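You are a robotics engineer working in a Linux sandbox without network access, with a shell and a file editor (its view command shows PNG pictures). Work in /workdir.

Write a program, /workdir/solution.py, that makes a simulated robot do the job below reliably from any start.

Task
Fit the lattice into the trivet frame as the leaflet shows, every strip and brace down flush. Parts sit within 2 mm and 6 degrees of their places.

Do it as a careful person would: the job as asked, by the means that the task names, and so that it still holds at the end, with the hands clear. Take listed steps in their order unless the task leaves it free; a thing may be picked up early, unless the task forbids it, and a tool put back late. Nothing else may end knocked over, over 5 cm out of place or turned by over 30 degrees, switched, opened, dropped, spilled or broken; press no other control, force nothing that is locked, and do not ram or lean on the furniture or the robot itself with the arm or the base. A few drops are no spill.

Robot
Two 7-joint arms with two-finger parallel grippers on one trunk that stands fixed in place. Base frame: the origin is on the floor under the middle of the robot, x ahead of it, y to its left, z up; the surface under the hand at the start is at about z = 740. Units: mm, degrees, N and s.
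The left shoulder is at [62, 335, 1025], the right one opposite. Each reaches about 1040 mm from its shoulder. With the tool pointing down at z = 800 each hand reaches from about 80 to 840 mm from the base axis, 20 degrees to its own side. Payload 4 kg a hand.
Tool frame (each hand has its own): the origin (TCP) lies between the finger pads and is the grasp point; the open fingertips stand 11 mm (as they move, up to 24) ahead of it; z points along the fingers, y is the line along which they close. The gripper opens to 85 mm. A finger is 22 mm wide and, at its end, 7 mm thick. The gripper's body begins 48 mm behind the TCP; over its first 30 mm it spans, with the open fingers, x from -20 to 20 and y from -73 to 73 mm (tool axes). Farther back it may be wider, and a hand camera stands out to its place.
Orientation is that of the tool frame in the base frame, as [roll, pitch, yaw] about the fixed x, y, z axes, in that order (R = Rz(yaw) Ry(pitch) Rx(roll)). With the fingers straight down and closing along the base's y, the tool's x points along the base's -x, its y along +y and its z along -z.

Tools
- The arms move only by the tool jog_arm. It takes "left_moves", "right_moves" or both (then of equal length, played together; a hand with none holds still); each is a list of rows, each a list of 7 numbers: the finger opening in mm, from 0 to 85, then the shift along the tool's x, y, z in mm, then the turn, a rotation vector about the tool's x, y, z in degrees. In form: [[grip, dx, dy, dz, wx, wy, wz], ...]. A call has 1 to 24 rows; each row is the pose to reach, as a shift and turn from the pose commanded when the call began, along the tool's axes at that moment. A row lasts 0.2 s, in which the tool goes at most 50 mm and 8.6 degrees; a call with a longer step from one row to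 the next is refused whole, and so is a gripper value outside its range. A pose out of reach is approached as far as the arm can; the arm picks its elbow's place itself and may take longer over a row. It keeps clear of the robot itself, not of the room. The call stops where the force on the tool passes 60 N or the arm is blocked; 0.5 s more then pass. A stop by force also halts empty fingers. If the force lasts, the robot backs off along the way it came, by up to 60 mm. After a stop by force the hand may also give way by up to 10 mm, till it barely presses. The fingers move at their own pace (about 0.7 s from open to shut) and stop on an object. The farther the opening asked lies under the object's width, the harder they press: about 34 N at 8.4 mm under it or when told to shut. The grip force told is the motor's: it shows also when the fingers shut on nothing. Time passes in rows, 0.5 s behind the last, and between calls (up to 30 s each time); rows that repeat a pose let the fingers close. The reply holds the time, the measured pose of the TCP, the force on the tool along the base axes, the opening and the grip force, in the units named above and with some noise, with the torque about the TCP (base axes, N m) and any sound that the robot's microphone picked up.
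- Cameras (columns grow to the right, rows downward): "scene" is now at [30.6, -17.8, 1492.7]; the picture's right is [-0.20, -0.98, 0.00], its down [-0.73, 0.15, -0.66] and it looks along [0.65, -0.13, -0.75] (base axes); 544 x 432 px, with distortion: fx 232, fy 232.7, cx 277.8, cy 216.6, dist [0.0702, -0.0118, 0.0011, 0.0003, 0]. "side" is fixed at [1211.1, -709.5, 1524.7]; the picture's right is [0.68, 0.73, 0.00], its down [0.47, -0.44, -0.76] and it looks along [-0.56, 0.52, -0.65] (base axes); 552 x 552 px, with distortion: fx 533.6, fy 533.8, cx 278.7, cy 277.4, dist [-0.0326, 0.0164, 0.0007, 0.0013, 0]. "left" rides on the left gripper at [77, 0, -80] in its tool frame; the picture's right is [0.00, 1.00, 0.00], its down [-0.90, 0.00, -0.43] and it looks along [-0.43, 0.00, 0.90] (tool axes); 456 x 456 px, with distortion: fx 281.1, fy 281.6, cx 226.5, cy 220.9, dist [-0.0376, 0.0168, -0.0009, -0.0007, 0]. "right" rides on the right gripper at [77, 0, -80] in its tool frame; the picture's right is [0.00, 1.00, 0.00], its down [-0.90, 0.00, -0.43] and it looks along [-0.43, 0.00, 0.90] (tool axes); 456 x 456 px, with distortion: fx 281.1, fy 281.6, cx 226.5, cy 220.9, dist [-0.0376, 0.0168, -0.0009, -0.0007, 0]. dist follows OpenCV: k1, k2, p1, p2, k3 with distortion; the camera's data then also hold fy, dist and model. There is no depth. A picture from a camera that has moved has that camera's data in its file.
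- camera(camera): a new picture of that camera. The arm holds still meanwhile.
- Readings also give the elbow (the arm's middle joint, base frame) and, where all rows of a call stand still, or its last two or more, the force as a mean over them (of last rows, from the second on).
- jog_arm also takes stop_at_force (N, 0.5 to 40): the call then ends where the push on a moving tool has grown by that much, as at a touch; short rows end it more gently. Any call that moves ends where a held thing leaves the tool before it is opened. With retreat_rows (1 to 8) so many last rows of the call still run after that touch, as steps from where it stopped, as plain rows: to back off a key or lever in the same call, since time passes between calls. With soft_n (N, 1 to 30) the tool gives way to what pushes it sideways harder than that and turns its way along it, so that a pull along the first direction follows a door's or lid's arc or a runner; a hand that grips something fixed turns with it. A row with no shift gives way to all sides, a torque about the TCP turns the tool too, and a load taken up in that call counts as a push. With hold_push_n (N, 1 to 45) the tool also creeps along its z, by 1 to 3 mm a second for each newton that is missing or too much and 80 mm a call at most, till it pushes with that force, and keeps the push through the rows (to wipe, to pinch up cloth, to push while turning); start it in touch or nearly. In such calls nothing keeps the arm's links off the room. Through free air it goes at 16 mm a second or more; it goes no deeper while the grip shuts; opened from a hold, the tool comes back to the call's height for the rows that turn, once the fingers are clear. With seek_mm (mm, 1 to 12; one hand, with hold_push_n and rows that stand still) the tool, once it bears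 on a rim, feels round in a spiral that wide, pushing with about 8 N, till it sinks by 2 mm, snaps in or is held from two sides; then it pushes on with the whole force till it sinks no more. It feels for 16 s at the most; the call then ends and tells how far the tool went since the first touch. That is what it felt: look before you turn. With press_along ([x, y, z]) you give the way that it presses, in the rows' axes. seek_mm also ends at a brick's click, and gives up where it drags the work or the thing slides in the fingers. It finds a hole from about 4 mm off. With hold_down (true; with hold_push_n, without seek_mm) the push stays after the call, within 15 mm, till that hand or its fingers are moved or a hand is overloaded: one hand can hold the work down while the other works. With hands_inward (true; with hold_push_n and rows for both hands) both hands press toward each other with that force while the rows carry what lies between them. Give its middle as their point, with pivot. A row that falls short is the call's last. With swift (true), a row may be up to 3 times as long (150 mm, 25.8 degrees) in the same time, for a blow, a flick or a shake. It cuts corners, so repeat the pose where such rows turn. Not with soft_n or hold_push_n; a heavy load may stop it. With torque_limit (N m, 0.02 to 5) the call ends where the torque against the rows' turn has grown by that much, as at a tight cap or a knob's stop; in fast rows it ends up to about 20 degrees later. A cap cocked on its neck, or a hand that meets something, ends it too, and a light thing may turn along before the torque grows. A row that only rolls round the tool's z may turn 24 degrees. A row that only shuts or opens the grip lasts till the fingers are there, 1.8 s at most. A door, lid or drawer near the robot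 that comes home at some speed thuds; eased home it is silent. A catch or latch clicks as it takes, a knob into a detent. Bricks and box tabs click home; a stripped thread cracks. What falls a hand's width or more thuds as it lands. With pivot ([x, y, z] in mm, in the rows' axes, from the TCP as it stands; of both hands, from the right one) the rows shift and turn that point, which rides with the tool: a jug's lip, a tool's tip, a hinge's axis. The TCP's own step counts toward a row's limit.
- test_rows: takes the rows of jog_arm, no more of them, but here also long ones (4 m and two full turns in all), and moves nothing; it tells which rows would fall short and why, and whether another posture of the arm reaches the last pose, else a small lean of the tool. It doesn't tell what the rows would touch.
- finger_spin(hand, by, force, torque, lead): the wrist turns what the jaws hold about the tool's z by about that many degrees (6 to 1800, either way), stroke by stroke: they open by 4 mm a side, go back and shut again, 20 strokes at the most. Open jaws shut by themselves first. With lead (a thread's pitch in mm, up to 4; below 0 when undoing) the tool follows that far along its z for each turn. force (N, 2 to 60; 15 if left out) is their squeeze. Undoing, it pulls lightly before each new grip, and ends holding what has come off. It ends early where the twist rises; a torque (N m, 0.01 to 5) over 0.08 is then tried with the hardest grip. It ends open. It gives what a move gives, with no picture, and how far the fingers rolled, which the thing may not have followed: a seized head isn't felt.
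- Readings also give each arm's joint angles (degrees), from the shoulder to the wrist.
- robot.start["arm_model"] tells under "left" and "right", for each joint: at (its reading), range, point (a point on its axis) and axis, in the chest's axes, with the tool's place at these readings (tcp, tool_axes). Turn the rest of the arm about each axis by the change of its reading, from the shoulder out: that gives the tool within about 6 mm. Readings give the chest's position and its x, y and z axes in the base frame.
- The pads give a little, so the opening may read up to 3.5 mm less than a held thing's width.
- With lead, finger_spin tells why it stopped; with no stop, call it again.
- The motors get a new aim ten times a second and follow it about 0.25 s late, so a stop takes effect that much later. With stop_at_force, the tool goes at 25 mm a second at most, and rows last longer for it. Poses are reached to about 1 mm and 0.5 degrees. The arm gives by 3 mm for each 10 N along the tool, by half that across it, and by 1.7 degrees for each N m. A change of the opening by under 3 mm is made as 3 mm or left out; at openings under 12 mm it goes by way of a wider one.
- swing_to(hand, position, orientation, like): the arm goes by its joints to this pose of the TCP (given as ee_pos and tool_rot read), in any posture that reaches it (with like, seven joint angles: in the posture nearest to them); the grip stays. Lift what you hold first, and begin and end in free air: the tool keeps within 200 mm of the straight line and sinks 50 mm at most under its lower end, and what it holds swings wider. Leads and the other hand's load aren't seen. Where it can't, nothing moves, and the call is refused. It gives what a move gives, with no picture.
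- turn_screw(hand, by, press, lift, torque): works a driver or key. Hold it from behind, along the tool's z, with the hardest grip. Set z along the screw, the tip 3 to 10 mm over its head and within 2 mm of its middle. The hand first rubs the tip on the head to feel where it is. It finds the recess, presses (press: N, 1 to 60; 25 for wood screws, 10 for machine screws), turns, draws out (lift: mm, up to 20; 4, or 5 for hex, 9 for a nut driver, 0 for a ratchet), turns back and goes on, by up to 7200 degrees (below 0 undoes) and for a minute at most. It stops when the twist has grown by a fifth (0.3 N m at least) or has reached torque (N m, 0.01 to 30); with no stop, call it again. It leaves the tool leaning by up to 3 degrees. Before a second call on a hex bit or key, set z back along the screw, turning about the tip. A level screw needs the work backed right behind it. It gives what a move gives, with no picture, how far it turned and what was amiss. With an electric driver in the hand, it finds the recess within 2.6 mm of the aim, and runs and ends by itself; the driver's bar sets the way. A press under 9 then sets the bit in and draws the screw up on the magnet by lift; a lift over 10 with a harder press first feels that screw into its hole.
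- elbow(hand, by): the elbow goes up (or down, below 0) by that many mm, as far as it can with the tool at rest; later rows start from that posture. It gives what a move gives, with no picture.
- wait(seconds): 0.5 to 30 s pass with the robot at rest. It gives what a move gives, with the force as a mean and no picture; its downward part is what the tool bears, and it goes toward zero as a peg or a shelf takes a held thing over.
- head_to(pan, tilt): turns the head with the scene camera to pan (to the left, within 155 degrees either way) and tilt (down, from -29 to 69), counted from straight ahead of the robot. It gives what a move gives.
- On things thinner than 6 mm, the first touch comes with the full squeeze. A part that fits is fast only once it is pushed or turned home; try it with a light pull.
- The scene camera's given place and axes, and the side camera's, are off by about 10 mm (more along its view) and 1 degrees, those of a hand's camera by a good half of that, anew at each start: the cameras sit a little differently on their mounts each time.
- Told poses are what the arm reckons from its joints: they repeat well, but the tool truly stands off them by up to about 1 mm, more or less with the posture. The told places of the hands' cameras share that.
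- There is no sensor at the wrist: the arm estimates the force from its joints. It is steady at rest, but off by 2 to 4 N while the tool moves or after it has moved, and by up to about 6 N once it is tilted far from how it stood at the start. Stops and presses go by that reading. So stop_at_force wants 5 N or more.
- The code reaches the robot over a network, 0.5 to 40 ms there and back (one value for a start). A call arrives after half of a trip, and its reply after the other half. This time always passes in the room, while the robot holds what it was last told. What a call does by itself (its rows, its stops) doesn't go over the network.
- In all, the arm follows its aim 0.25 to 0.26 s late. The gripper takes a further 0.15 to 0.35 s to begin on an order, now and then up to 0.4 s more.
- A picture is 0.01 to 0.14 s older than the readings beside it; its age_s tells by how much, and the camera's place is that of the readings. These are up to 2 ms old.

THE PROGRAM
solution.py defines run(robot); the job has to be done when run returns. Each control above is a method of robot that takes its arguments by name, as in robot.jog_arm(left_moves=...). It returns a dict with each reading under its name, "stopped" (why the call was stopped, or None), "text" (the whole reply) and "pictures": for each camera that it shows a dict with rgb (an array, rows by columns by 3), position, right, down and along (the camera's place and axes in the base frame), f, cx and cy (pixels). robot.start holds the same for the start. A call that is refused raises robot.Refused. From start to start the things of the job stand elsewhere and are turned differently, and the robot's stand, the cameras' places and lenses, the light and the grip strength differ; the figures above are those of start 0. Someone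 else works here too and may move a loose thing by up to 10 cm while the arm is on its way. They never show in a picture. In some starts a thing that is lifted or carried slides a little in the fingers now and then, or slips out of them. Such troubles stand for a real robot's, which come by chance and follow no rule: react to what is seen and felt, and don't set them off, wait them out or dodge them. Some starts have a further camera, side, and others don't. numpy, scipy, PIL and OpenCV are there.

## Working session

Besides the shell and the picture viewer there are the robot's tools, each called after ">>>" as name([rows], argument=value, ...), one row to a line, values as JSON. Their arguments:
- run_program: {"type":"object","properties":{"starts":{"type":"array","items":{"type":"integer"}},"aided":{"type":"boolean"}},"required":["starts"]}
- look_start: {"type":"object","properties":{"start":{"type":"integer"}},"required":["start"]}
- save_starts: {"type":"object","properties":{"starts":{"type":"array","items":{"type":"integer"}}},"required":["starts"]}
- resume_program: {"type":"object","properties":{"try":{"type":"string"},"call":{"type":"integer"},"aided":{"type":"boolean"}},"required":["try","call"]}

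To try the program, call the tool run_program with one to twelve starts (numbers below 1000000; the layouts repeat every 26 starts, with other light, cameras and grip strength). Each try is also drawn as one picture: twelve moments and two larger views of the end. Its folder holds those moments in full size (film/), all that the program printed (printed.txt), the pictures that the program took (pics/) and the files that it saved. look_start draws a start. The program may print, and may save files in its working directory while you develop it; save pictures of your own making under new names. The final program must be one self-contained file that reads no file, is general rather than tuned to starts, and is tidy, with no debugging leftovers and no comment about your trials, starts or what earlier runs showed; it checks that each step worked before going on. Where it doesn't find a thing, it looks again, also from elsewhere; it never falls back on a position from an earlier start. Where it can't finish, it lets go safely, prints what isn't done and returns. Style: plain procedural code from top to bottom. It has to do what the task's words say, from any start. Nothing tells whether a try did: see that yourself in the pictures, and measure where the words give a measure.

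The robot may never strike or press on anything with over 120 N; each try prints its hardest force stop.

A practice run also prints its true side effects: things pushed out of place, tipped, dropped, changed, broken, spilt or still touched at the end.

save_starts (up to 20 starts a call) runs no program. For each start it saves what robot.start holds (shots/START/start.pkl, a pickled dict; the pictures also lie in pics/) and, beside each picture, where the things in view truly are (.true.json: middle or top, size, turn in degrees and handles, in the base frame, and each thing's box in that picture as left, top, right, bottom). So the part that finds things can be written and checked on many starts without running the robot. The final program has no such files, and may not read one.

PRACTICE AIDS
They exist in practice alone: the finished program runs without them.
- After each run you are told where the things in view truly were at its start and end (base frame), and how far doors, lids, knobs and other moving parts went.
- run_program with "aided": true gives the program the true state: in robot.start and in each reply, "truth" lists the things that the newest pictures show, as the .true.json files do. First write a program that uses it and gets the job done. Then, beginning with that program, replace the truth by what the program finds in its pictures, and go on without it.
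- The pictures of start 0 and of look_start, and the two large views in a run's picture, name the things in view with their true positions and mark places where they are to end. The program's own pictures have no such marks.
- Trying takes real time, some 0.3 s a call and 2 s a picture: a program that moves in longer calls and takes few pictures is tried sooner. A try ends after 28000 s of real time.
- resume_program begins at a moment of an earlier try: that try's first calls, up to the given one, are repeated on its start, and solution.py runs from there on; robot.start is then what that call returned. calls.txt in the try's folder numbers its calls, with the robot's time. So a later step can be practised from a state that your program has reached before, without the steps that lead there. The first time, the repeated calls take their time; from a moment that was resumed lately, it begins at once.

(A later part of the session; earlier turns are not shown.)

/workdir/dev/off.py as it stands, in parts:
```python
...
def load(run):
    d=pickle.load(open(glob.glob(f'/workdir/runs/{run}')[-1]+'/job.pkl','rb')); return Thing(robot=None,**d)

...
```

View /workdir/v.png

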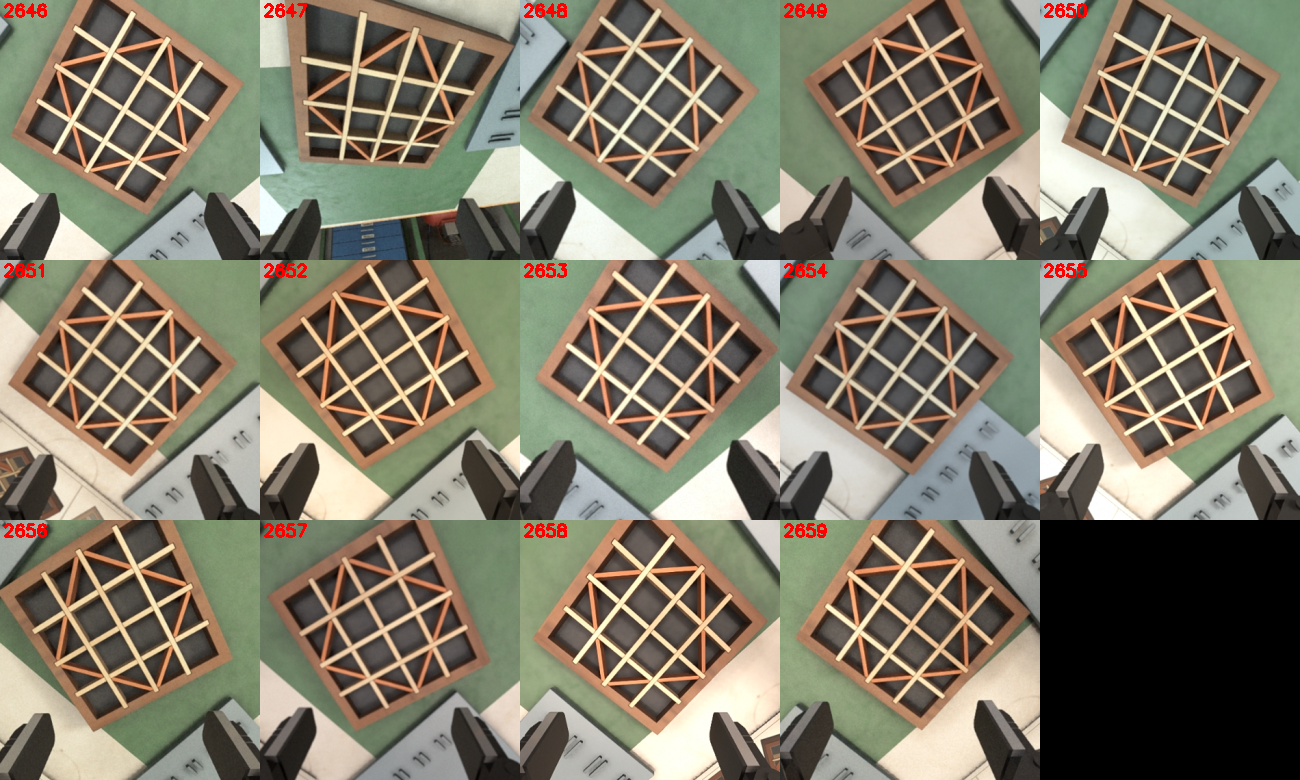

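```bash
cd /workdir && export OMP_NUM_THREADS=1 && rm -f v.png v2.png; python3 - <<'E'
import glob,cv2,numpy as np,os,json
def pics(r): return sorted(glob.glob(f'/workdir/runs/{r}/pics/*.png'),key=lambda f:int(os.path.basename(f).split('_')[0]))
def tile(f,s):
    im=cv2.resize(cv2.imread(f),(s,s),interpolation=cv2.INTER_AREA); z=json.load(open(f[:-4]+'.json'))['position'][2]
    cv2.putText(im,f'{os.path.basename(f)[:-4]} z{z:.0f}',(2,12),0,.4,(0,0,255),1); return im
cv2.imwrite('v.png',np.vstack([np.hstack([tile(f,190) for f in pics(r)[a:a+7]]) for r,a in(('044_start2648',57),('044_start2657',57),('045_start2659',57))]))
P=pics('045_start2659')[85:117]
cv2.imwrite('v2.png',np.vstack([np.hstack([tile(f,180) for f in P[i:i+8]]) for i in range(0,32,8)]))
E
```

```text
(no output)
```

View /workdir/v.png

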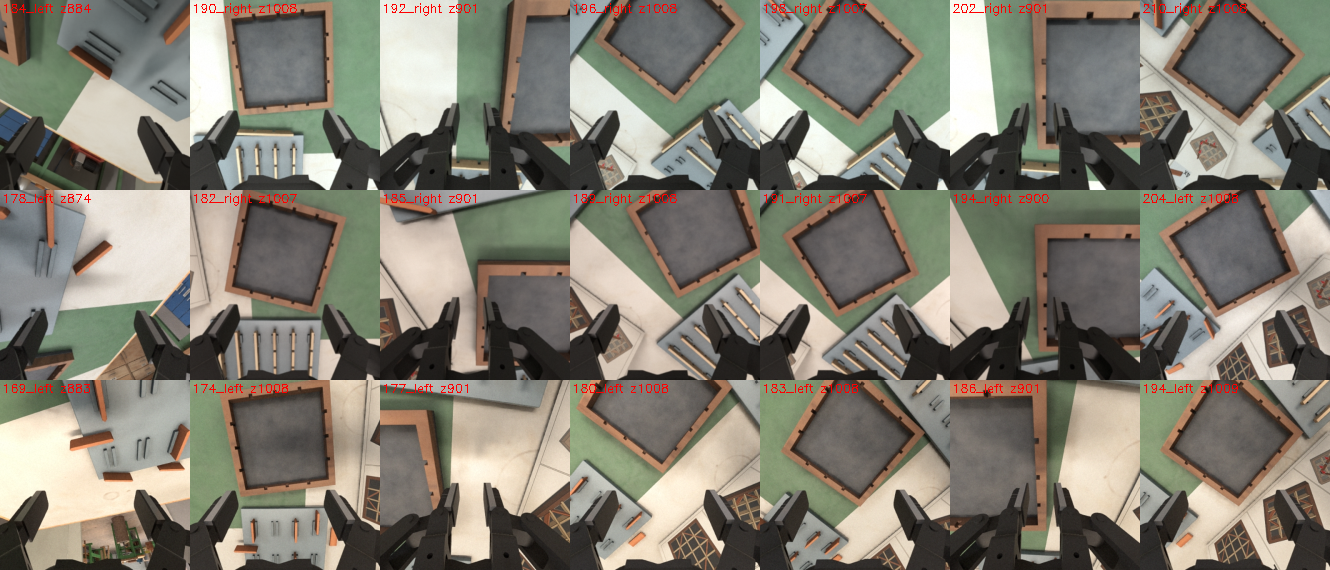

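View /workdir/v2.png

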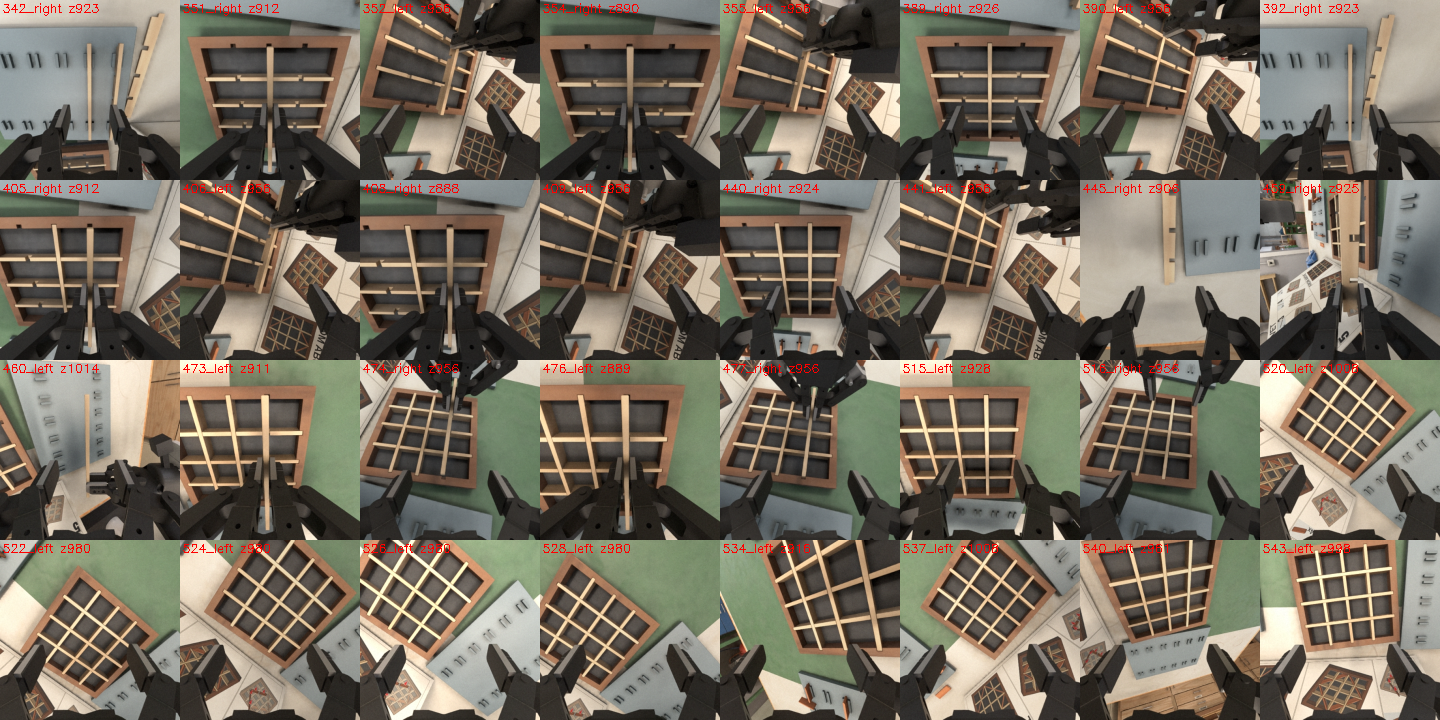

